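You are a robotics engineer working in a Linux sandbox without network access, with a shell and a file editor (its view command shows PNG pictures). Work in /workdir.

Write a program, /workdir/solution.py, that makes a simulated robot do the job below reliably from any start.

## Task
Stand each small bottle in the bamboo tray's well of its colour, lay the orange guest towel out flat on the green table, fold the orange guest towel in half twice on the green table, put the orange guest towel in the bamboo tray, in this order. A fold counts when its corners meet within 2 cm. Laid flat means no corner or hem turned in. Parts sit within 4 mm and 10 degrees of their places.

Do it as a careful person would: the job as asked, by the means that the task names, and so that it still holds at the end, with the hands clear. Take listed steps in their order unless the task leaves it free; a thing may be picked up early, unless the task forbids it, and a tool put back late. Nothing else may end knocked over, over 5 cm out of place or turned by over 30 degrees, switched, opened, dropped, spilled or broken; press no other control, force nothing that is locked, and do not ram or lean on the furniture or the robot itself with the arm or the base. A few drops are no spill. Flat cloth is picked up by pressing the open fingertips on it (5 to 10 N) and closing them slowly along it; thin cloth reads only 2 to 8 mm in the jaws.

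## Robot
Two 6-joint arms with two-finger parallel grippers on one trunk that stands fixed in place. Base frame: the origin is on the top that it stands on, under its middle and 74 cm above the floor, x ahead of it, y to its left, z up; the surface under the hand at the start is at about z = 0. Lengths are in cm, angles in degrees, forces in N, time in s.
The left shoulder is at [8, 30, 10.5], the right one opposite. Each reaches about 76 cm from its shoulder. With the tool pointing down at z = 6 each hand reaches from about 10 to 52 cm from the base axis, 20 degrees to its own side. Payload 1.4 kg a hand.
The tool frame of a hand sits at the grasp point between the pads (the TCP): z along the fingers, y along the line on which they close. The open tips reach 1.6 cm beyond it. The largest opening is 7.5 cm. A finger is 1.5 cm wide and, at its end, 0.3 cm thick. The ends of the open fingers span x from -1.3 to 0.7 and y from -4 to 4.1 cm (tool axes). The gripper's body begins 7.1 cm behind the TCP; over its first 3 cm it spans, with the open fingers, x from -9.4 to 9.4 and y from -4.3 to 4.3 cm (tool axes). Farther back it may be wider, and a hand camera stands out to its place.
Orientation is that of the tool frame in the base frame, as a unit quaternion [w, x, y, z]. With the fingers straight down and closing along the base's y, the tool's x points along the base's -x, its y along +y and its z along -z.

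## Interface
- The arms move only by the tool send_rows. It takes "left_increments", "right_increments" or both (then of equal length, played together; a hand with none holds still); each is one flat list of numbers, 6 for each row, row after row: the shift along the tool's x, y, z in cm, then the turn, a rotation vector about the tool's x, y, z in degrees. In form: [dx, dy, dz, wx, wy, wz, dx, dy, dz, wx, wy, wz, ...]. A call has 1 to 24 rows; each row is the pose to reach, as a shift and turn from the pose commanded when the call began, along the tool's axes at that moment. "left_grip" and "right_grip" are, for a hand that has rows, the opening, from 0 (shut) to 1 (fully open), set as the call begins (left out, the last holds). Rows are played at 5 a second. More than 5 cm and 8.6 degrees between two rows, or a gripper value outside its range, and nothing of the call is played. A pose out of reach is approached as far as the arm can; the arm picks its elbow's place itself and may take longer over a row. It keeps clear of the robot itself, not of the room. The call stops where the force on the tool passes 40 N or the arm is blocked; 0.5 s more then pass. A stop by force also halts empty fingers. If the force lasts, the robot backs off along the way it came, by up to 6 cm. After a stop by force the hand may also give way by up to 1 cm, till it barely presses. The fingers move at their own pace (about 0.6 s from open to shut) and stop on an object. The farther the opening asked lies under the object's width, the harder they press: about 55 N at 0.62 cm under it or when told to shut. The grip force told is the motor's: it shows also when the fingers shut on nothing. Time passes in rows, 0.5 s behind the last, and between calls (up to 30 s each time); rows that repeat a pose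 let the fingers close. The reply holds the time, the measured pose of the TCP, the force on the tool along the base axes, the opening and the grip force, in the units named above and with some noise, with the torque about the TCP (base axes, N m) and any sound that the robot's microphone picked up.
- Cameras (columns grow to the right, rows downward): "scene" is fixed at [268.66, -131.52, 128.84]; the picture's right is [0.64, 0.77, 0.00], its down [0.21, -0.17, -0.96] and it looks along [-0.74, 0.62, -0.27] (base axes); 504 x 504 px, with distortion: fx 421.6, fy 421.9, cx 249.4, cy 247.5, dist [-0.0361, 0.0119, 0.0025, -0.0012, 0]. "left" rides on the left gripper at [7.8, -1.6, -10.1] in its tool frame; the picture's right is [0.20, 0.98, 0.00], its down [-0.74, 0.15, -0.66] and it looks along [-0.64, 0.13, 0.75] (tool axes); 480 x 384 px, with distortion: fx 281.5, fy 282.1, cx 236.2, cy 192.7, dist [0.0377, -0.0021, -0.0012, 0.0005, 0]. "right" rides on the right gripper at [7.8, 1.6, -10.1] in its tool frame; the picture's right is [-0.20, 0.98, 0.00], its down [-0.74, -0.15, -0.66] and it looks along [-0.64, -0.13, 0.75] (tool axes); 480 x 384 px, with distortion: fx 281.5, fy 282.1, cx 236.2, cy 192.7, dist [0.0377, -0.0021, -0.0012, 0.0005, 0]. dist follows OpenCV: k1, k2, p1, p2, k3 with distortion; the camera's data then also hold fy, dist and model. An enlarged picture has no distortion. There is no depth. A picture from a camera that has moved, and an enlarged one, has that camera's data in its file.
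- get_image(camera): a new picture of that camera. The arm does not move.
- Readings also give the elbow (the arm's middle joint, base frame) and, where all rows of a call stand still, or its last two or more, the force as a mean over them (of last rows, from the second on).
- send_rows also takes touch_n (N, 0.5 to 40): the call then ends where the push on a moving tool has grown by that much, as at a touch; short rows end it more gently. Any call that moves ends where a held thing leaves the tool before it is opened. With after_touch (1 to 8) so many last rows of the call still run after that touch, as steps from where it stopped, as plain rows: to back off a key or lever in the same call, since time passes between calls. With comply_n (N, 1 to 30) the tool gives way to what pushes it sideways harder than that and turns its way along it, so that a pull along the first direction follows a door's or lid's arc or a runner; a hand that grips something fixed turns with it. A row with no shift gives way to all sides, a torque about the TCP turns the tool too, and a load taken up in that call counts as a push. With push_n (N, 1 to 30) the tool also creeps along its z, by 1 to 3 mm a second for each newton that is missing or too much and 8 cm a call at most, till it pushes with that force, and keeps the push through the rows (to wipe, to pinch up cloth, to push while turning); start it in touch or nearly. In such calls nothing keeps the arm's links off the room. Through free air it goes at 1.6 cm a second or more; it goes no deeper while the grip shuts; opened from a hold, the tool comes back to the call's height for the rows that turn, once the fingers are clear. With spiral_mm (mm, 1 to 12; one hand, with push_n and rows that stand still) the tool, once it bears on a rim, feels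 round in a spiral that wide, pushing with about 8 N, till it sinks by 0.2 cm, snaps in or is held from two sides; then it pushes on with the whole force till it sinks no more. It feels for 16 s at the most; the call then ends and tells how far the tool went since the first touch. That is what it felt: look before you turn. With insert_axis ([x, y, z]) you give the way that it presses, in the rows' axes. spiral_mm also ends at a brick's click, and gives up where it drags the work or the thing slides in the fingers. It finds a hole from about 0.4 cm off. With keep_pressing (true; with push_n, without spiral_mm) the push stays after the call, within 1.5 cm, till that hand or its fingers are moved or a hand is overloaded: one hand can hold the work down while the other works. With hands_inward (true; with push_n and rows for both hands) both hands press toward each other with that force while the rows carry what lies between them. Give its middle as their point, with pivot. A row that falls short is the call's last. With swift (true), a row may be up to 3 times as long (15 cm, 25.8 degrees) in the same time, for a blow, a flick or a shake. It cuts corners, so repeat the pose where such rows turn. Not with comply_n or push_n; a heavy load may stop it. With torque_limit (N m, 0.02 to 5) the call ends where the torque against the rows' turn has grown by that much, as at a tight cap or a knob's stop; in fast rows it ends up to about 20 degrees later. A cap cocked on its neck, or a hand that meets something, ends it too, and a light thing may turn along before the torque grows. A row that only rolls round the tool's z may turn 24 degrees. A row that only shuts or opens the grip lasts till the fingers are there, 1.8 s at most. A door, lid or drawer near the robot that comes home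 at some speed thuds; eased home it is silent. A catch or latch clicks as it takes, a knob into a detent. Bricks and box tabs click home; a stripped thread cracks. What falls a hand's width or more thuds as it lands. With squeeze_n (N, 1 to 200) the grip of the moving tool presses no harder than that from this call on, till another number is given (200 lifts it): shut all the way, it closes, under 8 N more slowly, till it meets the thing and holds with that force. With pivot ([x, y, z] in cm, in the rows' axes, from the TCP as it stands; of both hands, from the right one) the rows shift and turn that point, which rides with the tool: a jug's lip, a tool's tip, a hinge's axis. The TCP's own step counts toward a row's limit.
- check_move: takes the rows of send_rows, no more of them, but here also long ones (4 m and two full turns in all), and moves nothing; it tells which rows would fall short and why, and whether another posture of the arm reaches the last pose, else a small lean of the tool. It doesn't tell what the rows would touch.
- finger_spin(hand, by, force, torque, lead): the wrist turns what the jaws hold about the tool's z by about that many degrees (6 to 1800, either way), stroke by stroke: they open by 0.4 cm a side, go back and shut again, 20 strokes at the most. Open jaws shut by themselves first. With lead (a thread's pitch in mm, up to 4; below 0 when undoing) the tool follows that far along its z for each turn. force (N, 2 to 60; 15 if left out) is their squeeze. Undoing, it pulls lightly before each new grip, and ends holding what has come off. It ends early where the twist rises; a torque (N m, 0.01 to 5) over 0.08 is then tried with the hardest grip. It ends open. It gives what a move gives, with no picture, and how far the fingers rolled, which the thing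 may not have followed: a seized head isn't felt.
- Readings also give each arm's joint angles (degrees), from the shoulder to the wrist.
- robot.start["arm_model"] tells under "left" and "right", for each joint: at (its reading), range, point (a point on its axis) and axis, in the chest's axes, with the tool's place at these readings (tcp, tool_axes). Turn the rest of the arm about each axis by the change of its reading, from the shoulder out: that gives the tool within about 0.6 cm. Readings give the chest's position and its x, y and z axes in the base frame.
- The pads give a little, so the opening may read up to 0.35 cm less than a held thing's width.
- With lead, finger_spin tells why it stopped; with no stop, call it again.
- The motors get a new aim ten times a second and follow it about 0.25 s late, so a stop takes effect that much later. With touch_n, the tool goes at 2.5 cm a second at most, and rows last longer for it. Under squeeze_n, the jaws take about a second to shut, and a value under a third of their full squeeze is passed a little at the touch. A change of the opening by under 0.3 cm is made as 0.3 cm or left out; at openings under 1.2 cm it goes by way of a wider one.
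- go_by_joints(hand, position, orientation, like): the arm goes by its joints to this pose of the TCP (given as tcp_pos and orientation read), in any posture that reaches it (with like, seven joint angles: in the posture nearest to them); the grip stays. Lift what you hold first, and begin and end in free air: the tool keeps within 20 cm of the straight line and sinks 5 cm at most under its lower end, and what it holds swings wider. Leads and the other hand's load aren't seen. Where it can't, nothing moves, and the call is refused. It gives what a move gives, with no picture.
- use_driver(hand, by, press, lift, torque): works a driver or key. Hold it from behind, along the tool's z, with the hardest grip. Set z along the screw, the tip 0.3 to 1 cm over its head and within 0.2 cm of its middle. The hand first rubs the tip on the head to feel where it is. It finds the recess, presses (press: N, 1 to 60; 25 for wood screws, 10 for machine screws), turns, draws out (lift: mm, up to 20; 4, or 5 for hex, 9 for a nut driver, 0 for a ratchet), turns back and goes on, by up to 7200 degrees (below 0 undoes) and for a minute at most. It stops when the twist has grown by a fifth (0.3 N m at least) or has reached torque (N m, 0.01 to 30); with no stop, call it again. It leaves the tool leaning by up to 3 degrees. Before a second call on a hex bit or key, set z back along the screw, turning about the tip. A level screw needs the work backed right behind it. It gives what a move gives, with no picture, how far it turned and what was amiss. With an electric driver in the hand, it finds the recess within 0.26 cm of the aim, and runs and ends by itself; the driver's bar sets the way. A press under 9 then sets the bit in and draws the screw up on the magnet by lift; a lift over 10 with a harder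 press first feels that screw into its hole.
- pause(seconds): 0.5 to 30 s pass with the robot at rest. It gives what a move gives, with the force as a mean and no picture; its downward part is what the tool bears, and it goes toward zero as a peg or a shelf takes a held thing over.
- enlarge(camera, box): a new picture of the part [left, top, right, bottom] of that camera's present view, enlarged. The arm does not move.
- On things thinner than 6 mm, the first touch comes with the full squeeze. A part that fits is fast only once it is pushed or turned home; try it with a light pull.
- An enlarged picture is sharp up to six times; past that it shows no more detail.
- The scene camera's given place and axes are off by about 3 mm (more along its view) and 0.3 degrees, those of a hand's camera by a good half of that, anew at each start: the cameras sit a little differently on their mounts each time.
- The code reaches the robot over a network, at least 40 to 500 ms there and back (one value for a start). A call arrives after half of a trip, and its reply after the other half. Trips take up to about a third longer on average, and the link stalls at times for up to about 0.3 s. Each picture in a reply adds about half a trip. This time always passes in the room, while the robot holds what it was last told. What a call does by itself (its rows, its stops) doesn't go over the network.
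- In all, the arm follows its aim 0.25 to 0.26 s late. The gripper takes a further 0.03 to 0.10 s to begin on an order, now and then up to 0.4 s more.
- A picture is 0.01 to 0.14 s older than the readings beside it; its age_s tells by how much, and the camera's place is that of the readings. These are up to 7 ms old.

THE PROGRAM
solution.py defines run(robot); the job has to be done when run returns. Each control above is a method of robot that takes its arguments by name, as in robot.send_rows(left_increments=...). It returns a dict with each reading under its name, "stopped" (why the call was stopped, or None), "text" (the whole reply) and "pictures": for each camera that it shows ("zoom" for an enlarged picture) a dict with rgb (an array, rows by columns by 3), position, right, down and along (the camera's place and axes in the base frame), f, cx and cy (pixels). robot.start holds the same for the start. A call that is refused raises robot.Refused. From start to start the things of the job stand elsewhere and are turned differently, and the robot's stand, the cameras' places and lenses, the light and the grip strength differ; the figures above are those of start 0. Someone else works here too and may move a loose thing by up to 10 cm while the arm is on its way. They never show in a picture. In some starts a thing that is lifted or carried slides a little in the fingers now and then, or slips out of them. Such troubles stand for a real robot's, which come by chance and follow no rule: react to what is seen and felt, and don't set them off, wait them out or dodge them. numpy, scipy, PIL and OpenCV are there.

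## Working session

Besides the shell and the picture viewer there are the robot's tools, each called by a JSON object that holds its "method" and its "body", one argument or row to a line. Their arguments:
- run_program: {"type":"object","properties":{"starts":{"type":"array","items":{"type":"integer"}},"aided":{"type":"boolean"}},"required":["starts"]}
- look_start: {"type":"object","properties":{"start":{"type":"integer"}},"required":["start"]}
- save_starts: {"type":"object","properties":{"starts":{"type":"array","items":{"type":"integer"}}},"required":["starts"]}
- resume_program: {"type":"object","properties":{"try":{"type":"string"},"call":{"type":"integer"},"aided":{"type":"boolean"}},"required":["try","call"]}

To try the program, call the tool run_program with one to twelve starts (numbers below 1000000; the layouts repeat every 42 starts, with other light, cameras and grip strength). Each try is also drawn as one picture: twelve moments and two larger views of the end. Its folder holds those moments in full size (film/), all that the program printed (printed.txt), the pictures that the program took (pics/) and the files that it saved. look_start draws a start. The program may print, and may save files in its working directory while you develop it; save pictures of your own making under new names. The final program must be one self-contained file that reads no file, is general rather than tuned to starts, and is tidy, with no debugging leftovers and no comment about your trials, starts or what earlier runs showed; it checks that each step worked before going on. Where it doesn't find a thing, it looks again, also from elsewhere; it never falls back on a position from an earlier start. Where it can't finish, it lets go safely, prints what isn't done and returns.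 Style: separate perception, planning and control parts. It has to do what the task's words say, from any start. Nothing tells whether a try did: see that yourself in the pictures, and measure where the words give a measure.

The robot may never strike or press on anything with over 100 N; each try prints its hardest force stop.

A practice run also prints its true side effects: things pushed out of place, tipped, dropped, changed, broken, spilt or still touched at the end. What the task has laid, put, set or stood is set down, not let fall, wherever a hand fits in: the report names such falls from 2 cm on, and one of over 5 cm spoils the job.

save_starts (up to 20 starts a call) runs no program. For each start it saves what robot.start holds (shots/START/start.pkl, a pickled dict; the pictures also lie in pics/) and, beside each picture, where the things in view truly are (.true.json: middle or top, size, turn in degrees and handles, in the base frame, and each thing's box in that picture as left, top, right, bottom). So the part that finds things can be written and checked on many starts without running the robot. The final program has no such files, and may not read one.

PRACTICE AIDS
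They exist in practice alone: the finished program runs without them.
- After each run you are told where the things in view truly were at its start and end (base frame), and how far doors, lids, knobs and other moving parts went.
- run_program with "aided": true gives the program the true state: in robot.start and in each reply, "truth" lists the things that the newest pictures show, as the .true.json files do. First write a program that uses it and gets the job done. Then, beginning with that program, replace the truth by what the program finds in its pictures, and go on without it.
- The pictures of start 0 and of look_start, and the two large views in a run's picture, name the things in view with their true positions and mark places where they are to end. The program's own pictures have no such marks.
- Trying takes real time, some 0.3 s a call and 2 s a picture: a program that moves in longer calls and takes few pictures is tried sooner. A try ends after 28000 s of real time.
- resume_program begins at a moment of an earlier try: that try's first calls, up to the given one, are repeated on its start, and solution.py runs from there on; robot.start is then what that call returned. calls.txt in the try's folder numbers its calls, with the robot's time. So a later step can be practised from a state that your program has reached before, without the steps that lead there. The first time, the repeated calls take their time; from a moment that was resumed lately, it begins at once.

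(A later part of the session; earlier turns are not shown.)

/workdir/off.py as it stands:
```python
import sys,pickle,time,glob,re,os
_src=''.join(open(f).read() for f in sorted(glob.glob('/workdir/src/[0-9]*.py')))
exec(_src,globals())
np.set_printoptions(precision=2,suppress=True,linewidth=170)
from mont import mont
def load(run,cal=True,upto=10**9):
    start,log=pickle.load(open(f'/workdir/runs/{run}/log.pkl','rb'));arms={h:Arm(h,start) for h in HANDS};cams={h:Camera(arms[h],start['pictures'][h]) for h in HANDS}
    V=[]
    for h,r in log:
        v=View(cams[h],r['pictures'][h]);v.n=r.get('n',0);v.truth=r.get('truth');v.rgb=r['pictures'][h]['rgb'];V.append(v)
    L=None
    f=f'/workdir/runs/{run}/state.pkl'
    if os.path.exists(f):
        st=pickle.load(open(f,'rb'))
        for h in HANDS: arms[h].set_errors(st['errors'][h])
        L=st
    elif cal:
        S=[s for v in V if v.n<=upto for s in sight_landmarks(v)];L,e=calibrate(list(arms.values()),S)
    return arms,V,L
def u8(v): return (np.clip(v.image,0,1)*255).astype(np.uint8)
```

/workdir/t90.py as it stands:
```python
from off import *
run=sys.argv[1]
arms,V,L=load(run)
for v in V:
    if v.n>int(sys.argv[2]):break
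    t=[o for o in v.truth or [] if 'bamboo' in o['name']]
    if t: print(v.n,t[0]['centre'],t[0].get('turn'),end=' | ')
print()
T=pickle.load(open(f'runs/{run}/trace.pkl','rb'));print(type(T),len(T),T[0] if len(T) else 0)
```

View /tmp/m.png

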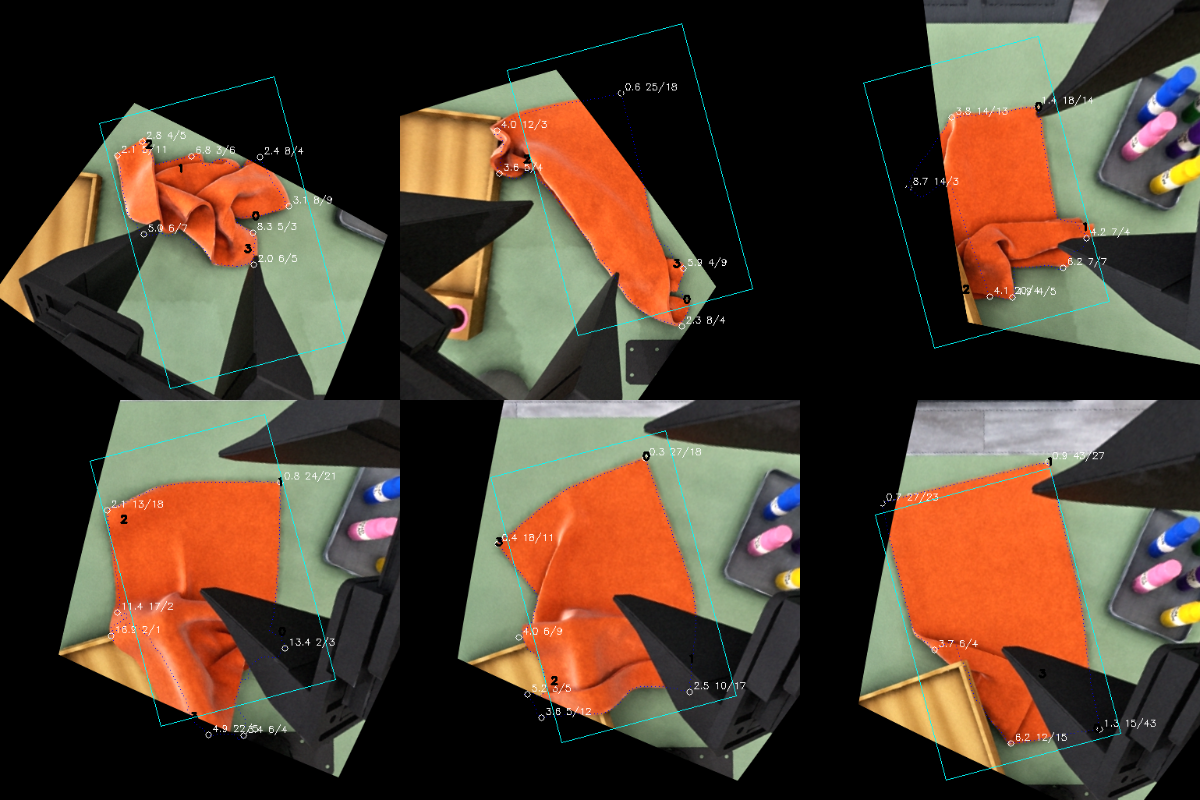

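```bash
cd /workdir && cat > t91.py <<'E'
import pickle,sys,numpy as np
T=pickle.load(open(f'runs/{sys.argv[1]}/trace.pkl','rb'))
for n,name,k,r in T:
    if int(sys.argv[2])<=n<=int(sys.argv[3]):
        print(n,round(r['clock']),{a:(len(b)//6 if 'incr' in a else np.round(b,2).tolist()) for a,b in k.items() if a!='insert_axis'}.__repr__().replace('_increments','').replace("'",''),*[f"|{h[0]} {np.round(r[h+'_tcp_pos'],1).tolist()} w{r[h+'_width']} F{np.round(r[h+'_wrist_force']).astype(int).tolist()}" for h in('left','right')],(r['stopped'] or '')[:30])
E
python3 t91.py 072_start74 107 136
```

```text
107 243 {right: 15, right_grip: 1.0} |l [27.9, 40.0, 18.4] w7.48 F[0, 0, 0] |r [37.8, -25.7, 18.0] w7.5 F[1, 0, 0] 
108 247 {right: 15, right_grip: 1.0} |l [27.9, 40.0, 18.4] w7.48 F[0, 0, 0] |r [27.8, -40.3, 18.5] w7.5 F[-1, 1, -2] 
109 252 {left: 14, left_grip: 0.48} |l [42.4, 0.1, 10.6] w3.57 F[-3, 4, -2] |r [27.8, -40.3, 18.5] w7.5 F[0, 1, 0] 
110 257 {right: 20, right_grip: 0.48} |l [42.4, 0.0, 10.6] w3.57 F[-1, 2, 0] |r [47.3, -18.2, 11.4] w3.59 F[2, 0, 1] 
113 261 {left: 6, right: 6} |l [42.4, -1.0, 3.0] w3.57 F[1, 0, 2] |r [47.2, -18.1, 3.8] w3.59 F[0, -1, 1] 
114 263 {left: 3, right: 3} |l [42.6, -1.1, 2.3] w3.57 F[-2, 1, 0] |r [47.4, -18.2, 2.9] w3.59 F[0, 1, 0] 
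115 266 {push_n: 7.0, left: 8, right: 8} |l [42.5, -1.0, 2.0] w3.57 F[2, 0, 8] |r [47.4, -18.4, 2.1] w3.59 F[1, 3, 9] 
116 272 {left: 4, right: 4, left_grip: 0.0, right_grip: 0.0} |l [42.8, -0.9, 2.0] w0.84 F[-1, 1, 4] |r [47.1, -18.6, 2.3] w0.27 F[-1, 0, 8] 
117 274 {left: 4, right: 4} |l [43.0, -1.1, 4.0] w0.82 F[3, -2, -3] |r [47.3, -18.4, 4.0] w0.27 F[0, 1, 0] 
118 277 {left: 6, right: 6} |l [43.2, -1.0, 12.3] w0.82 F[2, -2, -3] |r [47.0, -18.4, 13.3] w0.27 F[-3, -2, -2] 
119 281 {left: 14, right: 14} |l [44.2, -7.6, 40.4] w0.82 F[2, -1, -4] |r [45.8, -26.4, 44.7] w0.25 F[-1, 0, -4] 
120 282 {left: 2, right: 2} |l [44.2, -7.6, 40.4] w0.82 F[3, -2, -4] |r [45.8, -26.4, 44.9] w0.25 F[-1, -1, -2] 
121 284 {left: 4, right: 4} |l [44.0, -7.5, 41.9] w0.82 F[-1, -2, -6] |r [46.7, -26.7, 45.1] w0.25 F[-4, 1, -4] 
122 285 {left: 2, right: 2} |l [44.0, -7.5, 42.0] w0.82 F[2, -2, -4] |r [46.7, -26.8, 45.2] w0.25 F[-2, 3, -1] 
123 287 {left: 4, right: 4} |l [43.4, -7.1, 42.4] w0.82 F[0, -6, -7] |r [46.8, -27.1, 45.0] w0.25 F[-3, 5, -2] 
124 289 {left: 2, right: 2} |l [43.4, -7.1, 42.4] w0.82 F[2, -6, -5] |r [46.8, -27.1, 45.0] w0.25 F[-3, 6, -2] 
125 294 {left: 9, right: 9} |l [53.4, -5.3, 41.7] w0.82 F[-4, -3, -10] |r [55.9, -24.9, 44.9] w0.25 F[0, 7, 3] 
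126 295 {left: 4, right: 4} |l [53.4, -5.3, 41.6] w0.82 F[2, -6, -4] |r [55.9, -24.9, 44.9] w0.25 F[-1, 6, 1] 
127 300 {left: 15, right: 15} |l [28.9, -13.2, 30.0] w0.8 F[3, -3, 1] |r [29.4, -31.9, 31.2] w0.27 F[0, 1, -2] 
128 304 {left: 15, right: 15} |l [30.5, -23.7, 15.5] w0.76 F[3, -7, -1] |r [25.7, -33.9, 11.8] w0.27 F[0, 0, -2] stopped in row 12 (left hand):
129 305 {left: 3, right: 3} |l [30.3, -22.9, 15.7] w0.76 F[4, -6, 0] |r [25.6, -34.0, 11.8] w0.27 F[1, 1, 1] 
130 308 {left: 6, right: 6} |l [30.8, -19.8, 16.6] w0.76 F[14, -10, 4] |r [27.6, -34.6, 13.2] w0.27 F[-1, 0, -1] 
131 309 {left: 10, right: 10} |l [26.6, -14.8, 14.2] w1.03 F[6, -8, 0] |r [28.7, -34.5, 13.9] w0.27 F[-2, 0, -1] 
132 310 {left: 8, right: 8} |l [25.4, -14.0, 14.4] w1.05 F[8, -9, 3] |r [28.9, -34.4, 13.9] w0.27 F[-2, 1, 0] 
133 313 {touch_n: 20, left: 9, right: 9} |l [26.3, -15.1, 12.6] w0.25 F[-2, 3, -1] |r [28.9, -34.0, 11.9] w0.27 F[0, 0, -1] stopped in row 4 (left hand): 
134 314 {left: 3, right: 3, left_grip: 0.48, right_grip: 0.48} |l [25.9, -14.5, 12.3] w3.65 F[1, -2, 0] |r [28.9, -34.3, 12.0] w3.57 F[0, 1, 0] 
135 316 {left: 4, right: 4} |l [24.5, -14.7, 14.9] w3.65 F[-2, 5, -2] |r [27.5, -34.8, 14.5] w3.57 F[1, -1, 0] 
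136 321 {right: 19, right_grip: 1.0} |l [24.5, -14.7, 14.9] w3.65 F[0, 1, -1] |r [27.8, -40.2, 18.4] w7.48 F[1, 0, 1] 
```

```bash
cd /workdir && for s in 48 51 55 52; do echo == $s; cat runs/072_start$s/printed.txt | cut -c1-230; done; cat src/24_outline.py
```

```text
== 48
site [34.5  0. ] 0
  c2+1 c3+6 w 0.28 0.28 span 30.2 n98 t177 S0>0 0.64
  c2+1 c1+1 w 0.39 0.28 span 25.5STOPPED 123 stopped in row 15 (left hand): the held thing left the tool; the commanded pose is now the
Trying again: the towel has slipped from the fingers.
 n142 t262 S0>1 0.99 sz [43.  27.6] rag 0.6
  fold 9 w 0.25 0.28  n172 t334 S1>2 0.52 sz [21.1 28.6] rag 0.3 at [36. -7.] -2 off (-0.1 -1.4) (0.2 -1.6) d 1.6
  gap 1.6 w 0.45  n197 t381 S2>2 0.52 sz [21.2 28.1] rag 0.4 at [29. -6.] 26 off (-0.1 -1.4) (0.3 -1.6) d 1.6
  gap 1.6   fold 0 w 0.42 0.62  n237 t447 S2>3 0.29 sz [22.5 14.9] rag 1.1 at [ 33. -12.] 27 off (-0.2 -1.3) (-0.2 -1.4) (0.4 0.5) d 1.9
  gap 2.1 w 0.28  n264 t496 S3>3 0.28 sz [22.  14.8] rag 0.5 at [ 33. -12.] 27 off (-0.4 -1.4) (-0.3 -1.4) (-0.2 -0.4) d 1.5
  gap 1.0 w 0.73  n305 t585 S3>3 0.26 sz [22.  14.8] rag 1.8 at [42. 34.] 31 off (0.1 -1.4) (0.7 -0.8) (1.0 0.1) d 1.8
  gap 1.5 w 0.87  n341 t645 S3>3 0.25 sz [22.9 14.3] rag 0.9 at [42. 35.] 23 off (0.1 -1.6) (0.7 -0.5) (0.4 0.3) d 1.8
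w 0.73  n377 t710 S3>3 0.26 sz [21.7 14.2] rag 1.3 at [42. 34.] 27 off (-0.0 -1.6) (0.7 -0.2) (0.6 0.9) d 2.6
w 0.81  n413 t773 S3>3 0.24 sz [22.6 13.3] rag 0.9 at [42. 34.] 19 off (0.2 -1.6) (0.7 -0.1) (-0.0 0.9) d 2.4
w 1.15  n449 t839 S3>3 0.25 sz [22.3 13.8] rag 0.6 at [41. 34.] 18 off (0.0 -0.9) (0.4 0.7) (-0.4 1.7) d 2.6
w 0.95  n488 t913 S3>3 0.25 sz [21.9 13.7] rag 0.8 at [41. 35.] 16 off (0.0 -0.9) (0.4 0.7) (-0.4 1.4) d 2.4
  SHAKE  c3+16 STOPPED 497 stopped in row 2 (left hand): the held thing left the tool; the commanded pose is now the 
STOPPED 498 stopped in row 2 (left hand): the held thing left the tool; the commanded pose is now the 
w 0.62  n528 t988 S0>0 0.23
  c1+11 c2+7 w 0.0 0.42 Trying again: the pinch did not take the towel.
 n560 t1043 S0>0 0.23
  c1+2 c2+6 w 0.25 0.31 span 19.5 n600 t1130 S0>0 0.6
  c1+1 c0+2 w 0.36 0.25 span 31.6Trying again: there is no clear way for the hands with the towel.
 n655 t1239 S0>0 0.45
MB 421
FAILED 655 Setback('the towel does not come to lie as it should') ['run:2733', 'run:2278']
== 51
site [34.5  0. ] 0
  c2+1 c3+1 w 0.26 0.41 span 31.5 n87 t172 S0>0 0.81
  c2+1 c1+1 w 0.29 0.26 span 22.6 n125 t252 S0>1 1.0 sz [43.6 27.7] rag 0.6
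  fold 6 w 0.23 0.23  n153 t317 S1>2 0.53 sz [21.3 28.3] rag 0.4 at [39. -3.] -2 off (-0.4 -1.2) (-0.2 1.6) d 1.6
  gap 2.0 w 0.35 STOPPED 164 stopped in row 4 (left hand): the held thing left the tool; the commanded pose is now the 
Trying again: the pinch did not take the towel.
 n184 t377 S2>2 0.52 sz [20.7 28.1] rag 0.5 at [39. -2.] -2 off (-0.4 -1.1) (1.5 4.5) d 4.8
  gap 3.4 w 0.75  n209 t422 S2>2 0.52 sz [21.1 27.6] rag 0.6 at [39. -2.] -1 off (-0.3 -0.6) (2.0 2.2) d 3.0
w 0.55  n237 t474 S2>2 0.52 sz [21.2 27.9] rag 0.7 at [32. -1.] 27 off (-0.3 -0.6) (2.1 2.5) d 3.3
  fold 0 w 0.46 0.61  n275 t543 S2>3 0.27 sz [22.6 13.8] rag 0.9 at [36. -7.] 28 off (-0.2 0.0) (-2.0 2.4) (0.0 1.6) d 3.1
  gap 4.9 w 0.23  n300 t592 S3>3 0.27 sz [22.7 14.1] rag 1.4 at [36. -7.] 28 off (-0.3 0.1) (-2.2 2.6) (-0.5 1.4) d 3.4
  gap 4.8 w 0.0 Trying again: the pinch did not take the towel.
 n326 t640 S3>3 0.27 sz [22.2 13.9] rag 0.8 at [36. -8.] 26 off (-0.2 0.1) (-2.2 2.5) (-0.2 1.2) d 3.4
  gap 1.5 w 0.87  n363 t717 S3>4 0.26 sz [22.9 13.9] rag 1.1 at [35. 36.] -0 off (-0.3 -0.0) (0.1 1.2) (-2.1 2.3) d 3.1
  gap 0.8 DONE
MB 386
== 55
site [37.5 -7.5] 0
  c2+1 c3+1 w 0.24 0.41 span 31.4 n110 t209 S0>0 0.79
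  c2+1 c1+1 w 0.36 0.29 span 24.7 n155 t297 S0>1 1.0 sz [43.5 27.4] rag 0.5
  fold 11 w 0.27 0.24  n184 t366 S1>2 0.52 sz [21.4 28.5] rag 0.8 at [ 35. -10.] -2 off (-0.2 -0.7) (0.5 -1.2) d 1.3
  gap 1.3 w 0.56  n209 t412 S2>2 0.52 sz [21.7 28.3] rag 0.9 at [ 30. -11.] 19 off (-0.3 -0.8) (0.8 -1.2) d 1.4
  gap 1.3   fold 0 w 0.42 0.63  n250 t483 S2>3 0.28 sz [21.8 14.8] rag 0.7 at [ 33. -18.] 19 off (-0.3 -0.9) (-0.7 -2.3) (-1.2 -0.5) d 2.4
  gap 2.0 w 0.27  n275 t524 S3>3 0.28 sz [22.1 14.7] rag 0.5 at [ 33. -18.] 18 off (-0.3 -0.9) (-0.7 -2.3) (-0.6 -0.4) d 2.4
  gap 1.9 w 0.27  n303 t569 S3>3 0.28 sz [21.9 15. ] rag 0.9 at [ 33. -18.] 18 off (-0.3 -0.9) (-0.7 -2.4) (-0.6 -0.4) d 2.5
  gap 2.0 w 0.87  n341 t648 S3>4 0.27 sz [23.4 14.3] rag 1.2 at [41. 24.] -21 off (-0.4 -0.9) (-0.7 -2.1) (-0.4 -0.3) d 2.2
  gap 2.0 w 0.45  n366 t690 S4>4 0.27 sz [23.2 15.7] rag 1.6 at [42. 23.] -25 off (-0.5 -0.9) (-0.8 -2.1) (-0.4 -0.6) d 2.3
  gap 1.5 DONE
MB 397
== 52
site [37.5 -5.5] 0
  c2+1 c3+1 w 0.37 0.41 span 31.6 n91 t165 S0>0 0.82
  c2+0 c1+1 w 0.22 0.22 span 25.3 n130 t240 S0>1 1.0 sz [43.4 27.7] rag 0.4
  fold 11 w 0.3 0.26  n161 t302 S1>2 0.52 sz [21.4 28.6] rag 1.3 at [36. -9.] -0 off (0.2 -1.2) (1.2 -1.4) d 1.8
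  gap 1.7 w 0.48  n186 t346 S2>2 0.52 sz [21.7 28.3] rag 1.2 at [30. -8.] 24 off (0.2 -1.3) (1.2 -1.5) d 1.9
  gap 1.5   fold 0 Trying again: the towel is not where it was.
 n206 t381 S2>2 0.52 sz [21.8 28.2] rag 1.3 at [30. -8.] 24 off (0.2 -1.3) (-1.5 27.2) (-0.3 25.7) d 28.6
  fold 0 w 0.41 0.37  n243 t440 S2>3 0.28 sz [22. 15.] rag 0.7 at [ 34. -14.] 23 off (0.2 -1.3) (-0.1 -2.1) (-1.2 0.3) d 2.6
  gap 2.4 w 0.26  n269 t484 S3>3 0.28 sz [21.8 14.6] rag 0.6 at [ 34. -14.] 21 off (0.2 -1.2) (-0.0 -2.0) (-1.1 -0.5) d 2.0
  gap 1.5 w 0.78  n307 t552 S3>4 0.27 sz [22.1 14.8] rag 0.7 at [39. 24.] -12 off (0.1 -1.2) (0.1 -1.8) (-1.3 -0.4) d 2.0
  gap 1.8 w 0.3  n332 t592 S4>4 0.27 sz [22.1 14.7] rag 1.0 at [39. 23.] -12 off (0.0 -1.1) (0.1 -1.7) (-0.9 -0.6) d 1.7
  gap 1.2 DONE
MB 389


FINE_STEP = 0.2
FINE_CELLS = MAP_ORIGIN + np.moveaxis(np.indices((375, 841)), 0, -1) * FINE_STEP


@dataclass
class Corner:
    """A corner of the outline: its edges' directions, how far they run straight, and how unlike the cloth's own it is."""
    tip: np.ndarray
    edges: np.ndarray
    runs: np.ndarray
    doubt: float


@dataclass
class Sheet(Site):
    """A rectangle of cloth: its size along and across its heading, and its corners by (end, side), each 1 or -1."""
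    size: np.ndarray
    corners: dict
    raggedness: float = 0.0

    def edges(self, key):
        """The directions in which the edges run off from a corner."""
        return -np.array(key)[:, None] * direction(self.yaw + np.array([0, 90]))

    def measures(self, length, width, neatness):
        """Is it a neat rectangle of this size?"""
        tips = np.reshape(list(self.corners.values()), (2, 2, 2))
        errors = np.concatenate([norm(tips[0] - tips[1]) - length, norm(tips[:, 0] - tips[:, 1]) - width])
        return np.abs(errors).max() < neatness + 0.6 and self.raggedness < neatness


def ideal_sheet(centre, yaw, size):
    corners = {key: Site(centre, yaw).point(*np.multiply(key, size) / 2)[:2] for key in itertools.product((1, -1), repeat=2)}
    return Sheet(centre, yaw, np.array(size), corners)


def fit_line(points):
    """A point on the line, its direction from the first point to the last, and the points' scatter."""
    middle = points.mean(axis=0)
    _, spreads, axes = np.linalg.svd(points - middle, full_matrices=False)
    return middle, axes[0] * np.sign(axes[0] @ (points[-1] - points[0])), spreads[1] / np.sqrt(len(points))


def straight_run(points):
    """How far a line of points stays near its chord."""
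    offsets = points - points[0]
    for end in range(len(points) - 1, 0, -2):
        if np.abs(offsets[:end] @ across(unit(offsets[end]))).max() < 0.5 + end * FINE_STEP / 40:
            return norm(offsets[end])
    return 0.0


class Outline:
    """The towel's shape from above: what some view shows as cloth and none as the table or the tray."""

    def __init__(self, views, table, layers=1):
        self.views, self.layers = views, layers
        levels = [at_height(FINE_CELLS, TOWEL_THICKNESS * (layer - 0.5)) for layer in {1, min(layers, 2)}]
        cloth = np.max([view.sample(view.mask("towel"), levels[0]) for view in views], axis=0) > 0.5
        ground = np.max([view.sample(view.mask("ground") + view.mask("bamboo"), cells) for view in views for cells in levels], axis=0) > 0.5
        self.mask = ndimage.binary_fill_holes(largest_part(opened(cloth & ~ground & (table.inside(FINE_CELLS) > -3), 1)))
        self.area = self.mask.sum() * FINE_STEP ** 2
        if self.area < 40:
            raise Setback("the towel is not to be seen")
        self.outside = distance_from(self.mask, FINE_STEP)
        foreign = np.max([view.sample(view.lit - view.mask("towel"), levels[0]) for view in views], axis=0) > 0.9
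        self.from_ground = distance_from(ground | foreign & ~self.mask & (table.room(FINE_CELLS) < 1), FINE_STEP)
        border = max(cv2.findContours(self.mask.astype(np.uint8), cv2.RETR_EXTERNAL, cv2.CHAIN_APPROX_NONE)[0], key=len)
        border = ndimage.gaussian_filter1d(MAP_ORIGIN + border[:, 0, ::-1] * FINE_STEP, 1.0, axis=0, mode="wrap")
        self.border = evenly_spaced(border, int(norm(np.diff(border, axis=0)).sum() / FINE_STEP))
        self.is_hidden = self.from_ground(self.border) > 0.8
        self.corners = sorted(self.find_corners(), key=lambda corner: corner.doubt)

    def find_corners(self, span=15):
        before, after = np.roll(self.border, span, axis=0), np.roll(self.border, -span, axis=0)
        pointedness = (unit(before - self.border) * unit(after - self.border)).sum(axis=1)
        peaks = pointedness == ndimage.maximum_filter1d(pointedness, span + 2, mode="wrap")
        for index in np.flatnonzero(peaks & (pointedness > -0.72) & (self.outside((before + after) / 2) < 0)):
            sides = [self.border[(index + sign * np.arange(260)) % len(self.border)] for sign in (-1, 1)]
            middles, edges, scatters = map(np.array, zip(*(fit_line(side[4:22]) for side in sides)))
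            apex = middles[0] + edges[0] * np.linalg.lstsq(edges.T, middles[1] - middles[0], rcond=None)[0][0]
            bluntness = norm(apex - self.border[index])
            unseen = np.mean([self.from_ground(side[:22]) > 0.7 for side in sides])
            doubt = abs(np.degrees(np.arcsin(edges[0] @ edges[1]))) / 12 + max(bluntness - 0.3, 0) / 0.3 + scatters.sum() / 0.15 + 4 * unseen
            yield Corner(apex if bluntness < 0.7 else self.border[index], edges, np.array([straight_run(side) for side in sides]), doubt)

    def crossing(self, tip, edges):
        """Where the straight parts of two edges meet near a tip, which itself may be curled up or hidden."""
        for band in (3.0, 1.2):
            local, offsets = (self.border[~self.is_hidden] - tip) @ edges.T, []
            for run, off in (local.T, local.T[::-1]):
                near = (run > 2.5) & (run < 12) & (np.abs(off) < band)
                if near.sum() > 25:
                    offsets.append(theilslopes(off[near], run[near], method="joint")[1])
                else:
                    near = (run > 1.5) & (run < 20) & (np.abs(off) < band)
                    offsets.append(np.median(off[near]) if near.sum() > 5 else 0.0)
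            tip = tip + offsets[::-1] @ edges
        return tip

    def sheet(self, yaw):
        """The rectangle that fits the outline, headed within 45 degrees of a yaw."""
        centre, _, tilt = cv2.minAreaRect(self.border.astype(np.float32))
        frame = Site(np.array(centre), yaw + wrap(4 * (tilt - yaw)) / 4)
        box = ideal_sheet(frame.centre, frame.yaw, np.ptp(frame.local(self.border), axis=0))
        corners = {key: self.crossing(tip, box.edges(key)) for key, tip in box.corners.items()}
        tips = np.array(list(corners.values()))
        along, sideways = np.transpose(list(corners)) @ tips / 2
        polygon = tips[[0, 1, 3, 2, 0]]
        sticking_out = max(-cv2.pointPolygonTest(polygon.astype(np.float32), point, True) for point in self.border[::3].tolist())
        missing = -self.from_ground(np.vstack([tips, evenly_spaced(polygon, 200)])).min()
        return Sheet(tips.mean(axis=0), heading(along - across(sideways)), norm(np.array([along, sideways])), corners, max(sticking_out, missing))

    def step_across(self, lines, inward, colours, cloth_sides):
        """The mean rise in a mix of the colours' logarithms across lines that have cloth on their inner side, or on both."""
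        points, steps, counts = np.stack([lines + at_height(by * inward, 0) for by in (0.22, -0.22)]), 0, 0
        for view in self.views:
            cloth = view.sample(cv2.erode(view.mask("towel"), round_kernel(cloth_sides - 1)), points[:cloth_sides]).min(axis=0) > 0.9
            inner, outer = view.sample(np.log(view.image + 0.03) @ np.float32(colours), points)
            steps, counts = steps + (np.tanh(inner - outer) * cloth).sum(axis=-1), counts + cloth.sum(axis=-1)
        return steps / np.maximum(counts, lines.shape[-2])

    def top_edge(self, sheet, key, height):
        """The top layer's edge at a corner, by the shadow beside it: its end, its direction, and how far the layers below stick out."""
        tip, (back, inward) = sheet.corners[key], sheet.edges(key)
        depths, slopes, runs = np.ix_(np.arange(-2.0, 5.0, 0.1), np.arange(-0.2, 0.11, 0.02), np.arange(1.0, 8.0, 0.25))
        lines = tip + runs[..., None] * back + (depths + slopes * runs)[..., None] * inward
        side = self.step_across(at_height(lines[:, 10, :12], height - 0.7), inward, (1, -1, 0), 1).argmax()
        scores = self.step_across(at_height(lines, height), inward, (0, 1, 0), 2)
        peaks = np.argwhere((scores == ndimage.maximum_filter(scores, (9, 99))) & (scores > max(0.1, 0.4 * scores.max())))
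        depth, slope = peaks[-1] if len(peaks) else (side, 10)
        return tip + depths.flat[depth] * inward, unit(back + slopes.flat[slope] * inward), depths.flat[depth] - depths.flat[side]

    def border_near(self, point):
        distances = norm(self.border - point[:2])
        return self.border[distances < distances.min() + 4.0][::2]

    def shift_to(self, later, point, guess, reach):
        """How far the border round a point has moved in a later outline."""
        shifts = plane_grid(guess, reach, FINE_STEP / 2, 0).reshape(-1, 3)[:, :2]
        moved = shifts[:, None] + self.border_near(point)
        misfits = np.minimum(np.abs(later.outside(moved)) + np.maximum(later.from_ground(moved) - 0.8, 0), 1).mean(axis=1)
        best = (misfits + 0.15 * norm(shifts - guess) / reach).argmin()
        if not misfits[best] < 0.55:
            raise Setback("the towel is not where it was")
        return shifts[best]
```

```bash
cd /workdir && cat src/10_geometry.py | sed -n 1,348p
```

```text
"""Stands the bottles in their wells, spreads the towel, folds it twice and puts it in the tray.

Lengths are in cm, angles in degrees, forces in N. The parts are: geometry, perception,
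planning, control and the job itself.
"""
import contextlib
import itertools
from dataclasses import dataclass
from typing import Callable

import cv2
import numpy as np
from scipy import ndimage
from scipy.interpolate import BPoly
from scipy.linalg import block_diag
from scipy.optimize import least_squares
from scipy.sparse import csr_matrix
from scipy.sparse.csgraph import dijkstra
from scipy.spatial.transform import Rotation
from scipy.stats import theilslopes

HANDS = ("left", "right")
SIDE = {"left": 1, "right": -1}
OTHER = {"left": "right", "right": "left"}
UP = np.array([0.0, 0.0, 1.0])

BOTTLE_RADIUS, BOTTLE_HEIGHT, CAP_RADIUS = 1.4, 7.8, 1.1
LABEL_FOOT, LABEL_TOP = 2.6, 4.45
GREY_TRAY_FLOOR = 0.4
TRAY_LENGTH, TRAY_WIDTH, TRAY_TOP, TRAY_FLOOR = 33.6, 21.0, 2.6, 0.6
WELL_RADIUS, RING_RADIUS, WELL_PITCH, WELL_ROW_OFFSET = 1.52, 2.0, 4.1, 14.0
BED_OFFSET, BED_SIZE = 2.7, (27.0, 19.8)
TOWEL_WIDTH, TOWEL_LENGTH, TOWEL_THICKNESS = 27.6, 43.5, 0.6


class Setback(Exception):
    """A step did not work out; the caller may look again and retry."""


# ======================================================================================
# Geometry: rotations, the arms' kinematics and clearances
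# ======================================================================================

FINGERS_DOWN = np.diag([-1.0, 1.0, -1.0])
JOINT_LOW = np.array([-148.0, -88.0, 35.0, -88.0, -88.0, -118.0])
JOINT_HIGH = np.array([148.0, 118.0, 175.0, 88.0, 88.0, 118.0])
HOME = np.array([0.0, 24.9, 72.7, 82.3, 0.0, 0.0])
JOINT_SOFTNESS = np.array([0.0, 0.07, 0.06, 0.2, 0.3, 0.0])
ERROR_SPREAD = np.array([0.7, 0.6, 0.6, 3, 2, 4] + [0.12] * 3 + [0.2] * 3 + [0.2] * 3 + [0.4])
SHOULDER_OFFSET, UPPER_ARM, WRIST_DROP = 2.0, 26.4, 7.4
FOREARM = np.array([24.5, 0.0, 6.0])
WRIST_TO_TCP = np.array([-4.4, 0.0, -16.62])
TIP_REACH, FULL_OPENING = 1.6, 7.5


def turn(axis, degrees):
    """Rotation matrices about the x, y or z axis (0, 1, 2) for any array of angles."""
    angle = np.radians(degrees)
    i, j = (axis + 1) % 3, (axis + 2) % 3
    matrix = np.zeros(np.shape(angle) + (3, 3))
    matrix[..., axis, axis] = 1
    matrix[..., i, i] = matrix[..., j, j] = np.cos(angle)
    matrix[..., j, i] = np.sin(angle)
    matrix[..., i, j] = -np.sin(angle)
    return matrix


def to_rotvec(matrix):
    return Rotation.from_matrix(matrix).as_rotvec(degrees=True)


def from_rotvec(degrees):
    return Rotation.from_rotvec(np.reshape(degrees, (-1, 3)), degrees=True).as_matrix().reshape(np.shape(degrees) + (3,))


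def norm(vectors):
    return np.linalg.norm(vectors, axis=-1)


def unit(vectors):
    return vectors / np.maximum(norm(vectors), 1e-9)[..., None]


def heading(vector):
    return np.degrees(np.arctan2(vector[..., 1], vector[..., 0]))


def direction(degrees):
    return np.stack([np.cos(np.radians(degrees)), np.sin(np.radians(degrees))], -1)


def across(vector):
    """The plane vector turned a quarter turn to the left."""
    return np.stack([-vector[..., 1], vector[..., 0]], -1)


def wrap(degrees):
    return (degrees + 180) % 360 - 180


def at_height(points, z):
    points = np.asarray(points, float)[..., :2]
    return np.concatenate([points, np.broadcast_to(z, points.shape[:-1])[..., None]], -1)


def resampled(path, count):
    marks = np.linspace(0, len(path) - 1, count)
    return np.column_stack([np.interp(marks, np.arange(len(path)), values) for values in np.transpose(path)])


def evenly_spaced(line, count):
    lengths = np.concatenate([[0], np.cumsum(norm(np.diff(line, axis=0)) + 1e-9)])
    return np.column_stack([np.interp(np.linspace(0, lengths[-1], count), lengths, values) for values in line.T])


def tool_axes(yaw, lean=0.0):
    """Tool orientation with level jaws; the camera looks, and the fingers lean, toward yaw."""
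    return turn(2, yaw) @ turn(1, -np.asarray(lean, float)) @ FINGERS_DOWN


def tool_reading(readings, hand):
    w, x, y, z = readings[hand + "_orientation"]
    return np.array(readings[hand + "_tcp_pos"], float), Rotation.from_quat([x, y, z, w]).as_matrix()


def picture_axes(picture):
    left, _, right = np.linalg.svd(np.column_stack([picture["right"], picture["down"], picture["along"]]))
    return left @ right


@dataclass
class Site:
    """A place on the table with a heading."""
    centre: np.ndarray
    yaw: float

    def point(self, ahead, left, z=0.0):
        along = direction(self.yaw)
        return at_height(self.centre + np.multiply.outer(ahead, along) + np.multiply.outer(left, across(along)), z)

    def local(self, points):
        along = direction(self.yaw)
        return (points[..., :2] - self.centre) @ np.column_stack([along, across(along)])

    def box_distance(self, points, size):
        """The level distance of points from a rectangle of this size that lies here; negative inside."""
        beyond = np.abs(self.local(points)) - np.divide(size, 2)
        return norm(np.maximum(beyond, 0)) + np.minimum(beyond.max(axis=-1), 0)


@dataclass
class Block:
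    """An upright obstacle on the table, given by its height and the level distance from it."""
    height: float
    side_distance: Callable

    def distance(self, points):
        beside, above = self.side_distance(points), points[..., 2] - self.height
        return np.hypot(np.maximum(beside, 0), np.maximum(above, 0)) + np.minimum(np.maximum(beside, above), 0)

    def without(self, other, margin):
        """This block, less what lies within a margin of another."""
        return Block(self.height, lambda points: np.maximum(self.side_distance(points), margin - other.side_distance(points)))


@dataclass
class Bottle:
    """The middle of a bottle's foot and its axis: in the base frame, or in that of the hand that holds it."""
    foot: np.ndarray
    axis: np.ndarray

    def point(self, height):
        return self.foot + np.multiply.outer(height, self.axis)

    @property
    def cap(self):
        return self.point(BOTTLE_HEIGHT)

    @property
    def stands(self):
        return self.axis[2] > 0.95

    def block(self):
        spine = self.point(np.linspace(0, BOTTLE_HEIGHT, 1 if self.stands else 7))[:, :2]
        height = self.cap[2] if self.stands else max(self.foot[2], self.cap[2]) + BOTTLE_RADIUS
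        return Block(height, lambda points: norm(points[..., None, :2] - spine).min(axis=-1) - BOTTLE_RADIUS)


def bottle_under(cap):
    return Bottle(cap - BOTTLE_HEIGHT * UP, UP)


MAST = np.array([[0, 0, 1, 7.0]] + [[-0.16 * z, 0, z, 4.0] for z in range(6, 60, 5)] + [[-9, 0, 63, 7.0]])


def sphere_gap(first, second):
    """Least gap between two sets of spheres (x, y, z, radius), for each leading index."""
    first, second = first[..., :, None, :], second[..., None, :, :]
    return (norm(first[..., :3] - second[..., :3]) - first[..., 3] - second[..., 3]).min(axis=(-2, -1))


class Arm:
    """One arm's kinematics. Joints: swing, shoulder, elbow, wrist pitch, wrist lean, roll.

    The true angles differ from the motors' readings by offsets and by a sag under gravity, which
    the readings make up for in the home posture only, and the camera sits a little off its
    stated place. The calibration estimates these errors.
    """

    def __init__(self, hand, start):
        self.hand = hand
        self.side = SIDE[hand]
        self.base = np.array([6.0, 30.0 * self.side, 10.5])
        self.set_errors(np.zeros(len(ERROR_SPREAD)))
        place, axes = tool_reading(start, hand)
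        picture = start["pictures"][hand]
        self.camera_place = (picture["position"] - place) @ axes
        self.camera_axes = axes.T @ picture_axes(picture)

    def set_errors(self, errors):
        """Takes the errors in units of ERROR_SPREAD."""
        self.errors = errors
        self.offsets, shift, self.mount_shift, self.mount_turn, sag = np.split(errors * ERROR_SPREAD, [6, 9, 12, 15])
        self.softness = JOINT_SOFTNESS * (1 + sag)
        self.shift = shift + self.read_pose(HOME)[0] - self.read_pose(HOME + self.deflection(HOME))[0]

    def deflection(self, joints):
        """True angles less readings."""
        upper, fore, hand = np.moveaxis(np.radians(np.cumsum(joints[..., 1:4], -1) - [0, 90, 180]), -1, 0)
        wrist = -1.5 * np.sin(hand)
        elbow = wrist + 5.3 * np.cos(fore) + 1.5 * np.sin(fore)
        lean = -0.7 * np.sin(np.radians(joints[..., 4])) * np.cos(hand)
        torques = np.stack([0 * hand, elbow + 8.8 * np.sin(upper), elbow, wrist, lean, 0 * hand], -1)
        return self.offsets + self.softness * torques

    def true_links(self, joints):
        return [(place + self.shift, axes) for place, axes in self.links(joints + self.deflection(joints))]

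    def links(self, angles):
        """Places and orientations along the arm, from the shoulder to the TCP."""
        angles = np.asarray(angles, float)
        swing = turn(2, angles[..., 0])
        upper = swing @ turn(1, angles[..., 1])
        fore = upper @ turn(1, angles[..., 2] - 90)
        wrist = fore @ turn(1, angles[..., 3] - 90)
        hand = wrist @ turn(0, angles[..., 4]) @ turn(2, angles[..., 5])
        shoulder = self.base + SHOULDER_OFFSET * swing[..., 0]
        elbow = shoulder + UPPER_ARM * upper[..., 2]
        pitch = elbow + fore @ FOREARM
        centre = pitch - WRIST_DROP * wrist[..., 2]
        return [(shoulder, upper), (elbow, fore), (centre, wrist), (centre + hand @ WRIST_TO_TCP, hand @ FINGERS_DOWN)]

    def read_pose(self, joints):
        """The TCP's pose as the robot reckons it."""
        return self.links(joints)[-1]

    def pose(self, joints):
        """The TCP's true pose at these joint readings."""
        return self.true_links(joints)[-1]

    def camera(self, joints):
        place, axes = self.pose(joints)
        return (place + axes @ (self.camera_place + self.mount_shift),
                axes @ from_rotvec(self.mount_turn) @ self.camera_axes)

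    def picture_joints(self, picture):
        axes = picture_axes(picture) @ self.camera_axes.T
        return self.read_joints(picture["position"] - axes @ self.camera_place, axes)

    def read_joints(self, place, axes):
        """Inverse of read_pose; out of reach, the elbow comes out beyond its range."""
        hand = axes @ FINGERS_DOWN
        centre = place - hand @ WRIST_TO_TCP - self.base
        swing = heading(centre)
        local = turn(2, -swing) @ hand
        pitch = np.arctan2(local[..., 0, 2], local[..., 2, 2])
        lean = -np.arcsin(np.clip(local[..., 1, 2], -1, 1))
        roll = np.arctan2(local[..., 1, 0], local[..., 1, 1])
        out = norm(centre[..., :2]) - SHOULDER_OFFSET + WRIST_DROP * np.sin(pitch)
        up = centre[..., 2] + WRIST_DROP * np.cos(pitch)
        fore = norm(FOREARM)
        cosine = (out ** 2 + up ** 2 - UPPER_ARM ** 2 - fore ** 2) / (2 * UPPER_ARM * fore)
        bend = np.arccos(np.clip(cosine, -1, 1))
        shoulder = np.arctan2(out, up) - np.arctan2(fore * np.sin(bend), UPPER_ARM + fore * np.cos(bend))
        elbow = bend + np.arctan2(FOREARM[2], FOREARM[0]) - np.maximum(cosine - 1, 0)
        rest = np.stack([shoulder, elbow, pitch + np.pi - shoulder - elbow, lean, roll], -1)
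        return np.concatenate([swing[..., None], np.degrees(rest)], -1)

    def solve(self, place, axes):
        """Joint readings at which the TCP truly has this pose."""
        angles = self.read_joints(place - self.shift, axes)
        return angles - self.deflection(angles - self.offsets)

    def reach(self, place, axes):
        """Like solve, but the fingers lean away from the shoulder as far as the joints need."""
        place = np.asarray(place, float)
        outward = turn(2, heading(place - self.base))
        leans = turn(1, -np.arange(0.0, 120.0)).reshape((-1,) + (1,) * (place.ndim - 1) + (3, 3))
        joints = self.solve(place, outward @ leans @ np.swapaxes(outward, -1, -2) @ axes)
        least = np.minimum(self.joint_margin(joints), 2).argmax(axis=0)
        return np.take_along_axis(joints, least[None, ..., None], 0)[0]

    @staticmethod
    def joint_margin(joints):
        return np.minimum(joints - JOINT_LOW, JOINT_HIGH - joints).min(axis=-1)

    def spheres(self, joints, opening=FULL_OPENING, load=()):
        """Spheres covering the arm's links, its wrist and its hand with a load (tool frame)."""
        shoulder, elbow, wrist, tool = self.true_links(joints)
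        jaw = opening / 2
        fingers = [[x, sign * (jaw + y), z, radius] for sign in (-1, 1) for x, y, z, radius in (
            (-0.2, 0.1, 1.0, 0.6), (-0.6, 0.4, -0.8, 1.0), (-1.4, 0.7, -3.2, 1.8),
            (-4.6, 0.3, -4.6, 1.6), (-8.0, 0.0, -5.4, 1.5))]
        body = [[-4.4, 0, -9.0, 4.8], [-4.4, 0, -13.0, 3.3], [3.0, -self.side, -11.0, 1.0], [*self.camera_place, 2.2]]

        def carried(frame, local):
            local = np.array(local, float)
            centres = frame[0][..., None, :] + local[:, :3] @ np.swapaxes(frame[1], -1, -2)
            return at_radius(centres, local[:, 3])

        post = carried(shoulder, [[0, 0, z, radius] for z, radius in ((0, 4.9), (5, 3.5), (10, 3.5), (15, 3.5), (20, 4.2), (28.5, 7.6))])
        foot = np.array([[0, 0, 4.0, 5.4], [0, 6.5, 1, 5.9], [0, -6.5, 1, 5.9]]) + [*self.base[:2], 0, 0]
        foot = np.broadcast_to(foot, post.shape[:-2] + foot.shape)
        fore = carried(elbow, [[x, 0, 5.6, radius] for x, radius in ((0, 3.5), (6, 5.2), (12, 3.6), (18.5, 3.6), (24.3, 4.6))])
        motors = carried(wrist, [[0, 0, 2.5, 3.8], [6.5, 0, 0, 3.7]])
        return np.concatenate([foot, post, fore], -2), motors, carried(tool, fingers + body + list(load))

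    def all_spheres(self, joints, opening=FULL_OPENING):
        return np.concatenate(self.spheres(joints, opening), -2)

    def clearance(self, joints, blocks=(), neighbour=None, opening=FULL_OPENING, load=(), floor=0.0):
        """Least gap to the arm itself, the mast, the other arm's spheres, blocks and a floor."""
        links, motors, hand = self.spheres(joints, opening, load)
        front = np.concatenate([motors, hand], -2)
        moving = np.concatenate([links[..., 5:, :], front], -2)
        gaps = [sphere_gap(hand, links), sphere_gap(motors, links[..., :9, :]), sphere_gap(moving, MAST),
                (front[..., 2] - front[..., 3]).min(-1) - floor,
                ((self.links(joints)[2][0] - self.base)[..., :2] * direction(joints[..., 0])).sum(-1) - 4]
        if neighbour is not None:
            gaps.append(sphere_gap(moving, neighbour) - 1.0)
        gaps += [(block.distance(front) - front[..., 3]).min(-1) for block in blocks]
        return np.min(gaps, axis=0)


def at_radius(centres, radii):
    return np.concatenate([centres, np.broadcast_to(radii, centres.shape[:-1])[..., None]], -1)
```

```bash
cd /workdir && python3 - <<'E'
import cv2,glob,numpy as np
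f=sorted(glob.glob('/workdir/runs/072_start48/pics/o_*.png'));f=[x for x in f if 260<int(x[-7:-4])<490]
im=[cv2.resize(cv2.imread(x),(400,400)) for x in f]
cv2.imwrite('/tmp/m.png',np.vstack([np.hstack(im[:3]),np.hstack(im[3:6])]));print(f)
E
python3 t90.py 072_start48 500 | cut -c1-2500; python3 t91.py 072_start48 275 296
```

```text
['/workdir/runs/072_start48/pics/o_264.png', '/workdir/runs/072_start48/pics/o_305.png', '/workdir/runs/072_start48/pics/o_341.png', '/workdir/runs/072_start48/pics/o_377.png', '/workdir/runs/072_start48/pics/o_413.png', '/workdir/runs/072_start48/pics/o_449.png', '/workdir/runs/072_start48/pics/o_488.png']
5 [36.8, 32.6, 1.3] None | 8 [36.8, 32.6, 1.3] None | 11 [36.8, 32.6, 1.3] None | 15 [36.8, 32.6, 1.3] None | 18 [36.8, 32.6, 1.3] None | 21 [36.8, 32.6, 1.3] None | 25 [36.8, 32.6, 1.3] None | 29 [36.8, 32.6, 1.3] None | 34 [36.8, 32.6, 1.3] None | 37 [36.8, 32.6, 1.3] None | 40 [36.8, 32.6, 1.3] None | 45 [36.8, 32.6, 1.3] None | 46 [36.8, 32.6, 1.3] None | 91 [36.8, 32.6, 1.3] None | 94 [36.8, 32.6, 1.3] None | 97 [36.8, 32.6, 1.3] None | 101 [36.8, 32.6, 1.3] None | 102 [36.8, 32.6, 1.3] None | 135 [36.8, 32.6, 1.3] None | 138 [36.8, 32.6, 1.3] None | 141 [36.8, 32.6, 1.3] None | 145 [36.8, 32.6, 1.3] None | 146 [36.8, 32.6, 1.3] None | 154 [36.8, 32.6, 1.3] None | 155 [36.8, 32.6, 1.3] None | 167 [36.8, 32.6, 1.3] None | 171 [36.8, 32.6, 1.3] None | 175 [36.8, 32.6, 1.3] None | 193 [36.8, 32.6, 1.3] None | 196 [36.8, 32.6, 1.3] None | 201 [36.8, 32.6, 1.3] None | 202 [36.8, 32.6, 1.3] None | 216 [36.8, 32.6, 1.3] None | 217 [36.8, 32.6, 1.3] None | 230 [36.8, 32.6, 1.3] None | 233 [36.8, 32.6, 1.3] None | 236 [36.8, 32.6, 1.3] None | 241 [36.8, 32.6, 1.3] None | 260 [36.8, 32.6, 1.3] None | 263 [36.8, 32.6, 1.3] None | 268 [36.8, 32.6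, 1.3] None | 272 [36.8, 32.6, 1.3] None | 277 [36.8, 32.6, 1.3] None | 282 [36.8, 32.6, 1.3] None | 301 [36.8, 32.6, 1.3] None | 304 [36.8, 32.6, 1.3] None | 309 [36.8, 32.6, 1.3] None | 312 [36.8, 32.6, 1.3] None | 315 [36.8, 32.6, 1.3] None | 319 [36.8, 32.6, 1.3] None | 337 [36.8, 32.6, 1.3] None | 340 [36.8, 32.6, 1.3] None | 345 [36.8, 32.6, 1.3] None | 348 [36.8, 32.6, 1.3] None | 352 [36.8, 32.6, 1.3] None | 355 [36.8, 32.6, 1.3] None | 373 [36.8, 32.6, 1.3] None | 376 [36.8, 32.6, 1.3] None | 381 [36.8, 32.6, 1.3] None | 384 [36.8, 32.6, 1.3] None | 387 [36.8, 32.6, 1.3] None | 390 [36.8, 32.6, 1.3] None | 409 [36.8, 32.6, 1.3] None | 412 [36.8, 32.6, 1.3] None | 417 [36.8, 32.6, 1.3] None | 420 [36.8, 32.6, 1.3] None | 424 [36.8, 32.6, 1.3] None | 427 [36.8, 32.6, 1.3] None | 445 [36.8, 32.6, 1.3] None | 448 [36.8, 32.6, 1.3] None | 453 [36.8, 32.6, 1.3] None | 457 [36.8, 32.6, 1.3] None | 462 [36.8, 32.6, 1.3] None | 466 [36.8, 32.6, 1.3] None | 484 [36.8, 32.6, 1.3] None | 487 [36.8, 32.6, 1.3] None | 491 [36.8, 32.6, 1.3] None | 
<class 'list'> 548 (1, 'pause', {'seconds': 0.5}, {'stopped': None, 'clock': 1.2, 'left_tcp_pos': [39.99, 29.76, 11.13], 'left_orientation': [0.004, -0.001, 1.0, -0.002], 'left_wrist_force': [0.1, -0.4, 0.4], 'left_mean force': [0.09, 0.08, 0.07], 'left_ft_torque': [0.01, 0.03, 0.0], 'left_width': 7.5, 'left_grip_force': 0.1, 'left_joint angles': [0.3, 24.6, 0.0, 77.6, 77.4, 89.8, 0.3], 'left_elbow': [19.01, 29.92, 34.52], 'right_tcp_pos': [39.9, -29.79, 13.1], 'right_orientation': [0.003, -0.004, 1.0, 0.002], 'right_wrist_force': [-0.2, 1.0, 0.2], 'right_mean force': [-0.42, -0.05, -0.2], 'right_ft_torque': [0.03, 0.01, -0.01], 'right_width': 7.5, 'right_grip_force': 0.0, 'right_joint angles': [0.3, 24.9, 0.0, 72.7, 82.1, 89.8, -0.2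], 'right_elbow': [19.12, -29.88, 34.51], 'chest position': [0.02, -0.0, 10.49], 'chest axes': [[1.0, 0.0, 0.0], [0.0, 1.0, 0.0], [0.0, 0.0, 1.0]]})
275 520 {left: 18, left_grip: 1.0} |l [25.4, 21.8, 17.0] w7.48 F[1, 2, -2] |r [27.7, -40.2, 18.7] w7.5 F[0, 1, 0] 
276 521 {left: 1} |l [25.4, 21.8, 17.0] w7.48 F[0, 1, -1] |r [27.7, -40.2, 18.7] w7.5 F[1, 0, 1] 
278 525 {left: 16, left_grip: 1.0} |l [26.6, 32.0, 17.1] w7.48 F[0, -1, -1] |r [27.7, -40.2, 18.7] w7.5 F[0, 0, 0] 
279 529 {left: 16, left_grip: 1.0} |l [27.7, 40.2, 18.3] w7.48 F[-1, -1, 0] |r [27.7, -40.2, 18.7] w7.5 F[0, 0, 1] 
280 533 {left: 14, left_grip: 0.68} |l [38.9, 22.0, 15.0] w5.07 F[2, 0, 1] |r [27.6, -40.2, 18.7] w7.5 F[0, 0, 0] 
281 537 {left: 14, left_grip: 0.68} |l [29.5, -7.2, 11.9] w5.07 F[0, 0, 0] |r [27.6, -40.2, 18.7] w7.5 F[0, -1, 0] 
283 539 {left: 6} |l [29.6, -7.4, 5.1] w5.07 F[0, -1, 1] |r [27.6, -40.2, 18.7] w7.5 F[1, 0, 0] 
284 540 {left: 3} |l [29.7, -7.3, 4.4] w5.07 F[-1, 2, 0] |r [27.6, -40.2, 18.7] w7.5 F[0, 0, 0] 
285 542 {push_n: 7.0, left: 8} |l [29.7, -7.4, 3.8] w5.07 F[-3, 3, 7] |r [27.6, -40.2, 18.7] w7.5 F[0, 0, 0] 
286 544 {left: 3, left_grip: 0.54} |l [29.9, -7.4, 3.6] w4.09 F[-4, 4, 6] |r [27.6, -40.2, 18.7] w7.5 F[0, 0, 0] 
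287 545 {left: 3, left_grip: 0.4} |l [30.3, -8.4, 3.6] w2.86 F[-2, 3, 1] |r [27.6, -40.2, 18.7] w7.5 F[0, 0, 0] 
288 546 {left: 3, left_grip: 0.0} |l [30.9, -9.6, 4.2] w0.73 F[-2, 2, 3] |r [27.6, -40.2, 18.7] w7.5 F[-1, 0, 0] 
289 548 {left: 4, left_grip: 0.0} |l [30.9, -9.6, 4.2] w0.73 F[-2, 2, 4] |r [27.6, -40.2, 18.7] w7.5 F[0, -1, 0] 
290 549 {left: 4} |l [30.5, -8.9, 5.8] w0.73 F[1, -1, -2] |r [27.6, -40.2, 18.7] w7.5 F[0, 0, 0] 
291 554 {left: 19} |l [34.6, 13.4, 8.3] w0.7 F[-1, 0, -1] |r [27.6, -40.2, 18.7] w7.5 F[0, 0, 1] 
292 558 {left: 19} |l [40.6, 36.1, 5.9] w0.67 F[-1, -2, 2] |r [27.6, -40.2, 18.7] w7.5 F[1, 0, -1] 
293 560 {left: 3, left_grip: 0.68} |l [40.6, 36.4, 6.1] w5.15 F[1, -1, 0] |r [27.6, -40.2, 18.7] w7.5 F[1, 0, 0] 
294 561 {left: 4} |l [40.7, 38.0, 8.6] w5.15 F[0, 0, -1] |r [27.6, -40.2, 18.7] w7.5 F[0, 0, 0] 
295 563 {right: 3, right_grip: 1.0} |l [40.7, 38.0, 8.6] w5.15 F[1, 0, -1] |r [27.8, -40.1, 18.4] w7.5 F[0, -1, 1] 
296 564 {left: 4} |l [41.0, 38.0, 13.8] w5.15 F[0, -1, 0] |r [27.8, -40.1, 18.4] w7.5 F[0, 0, 1] 
```

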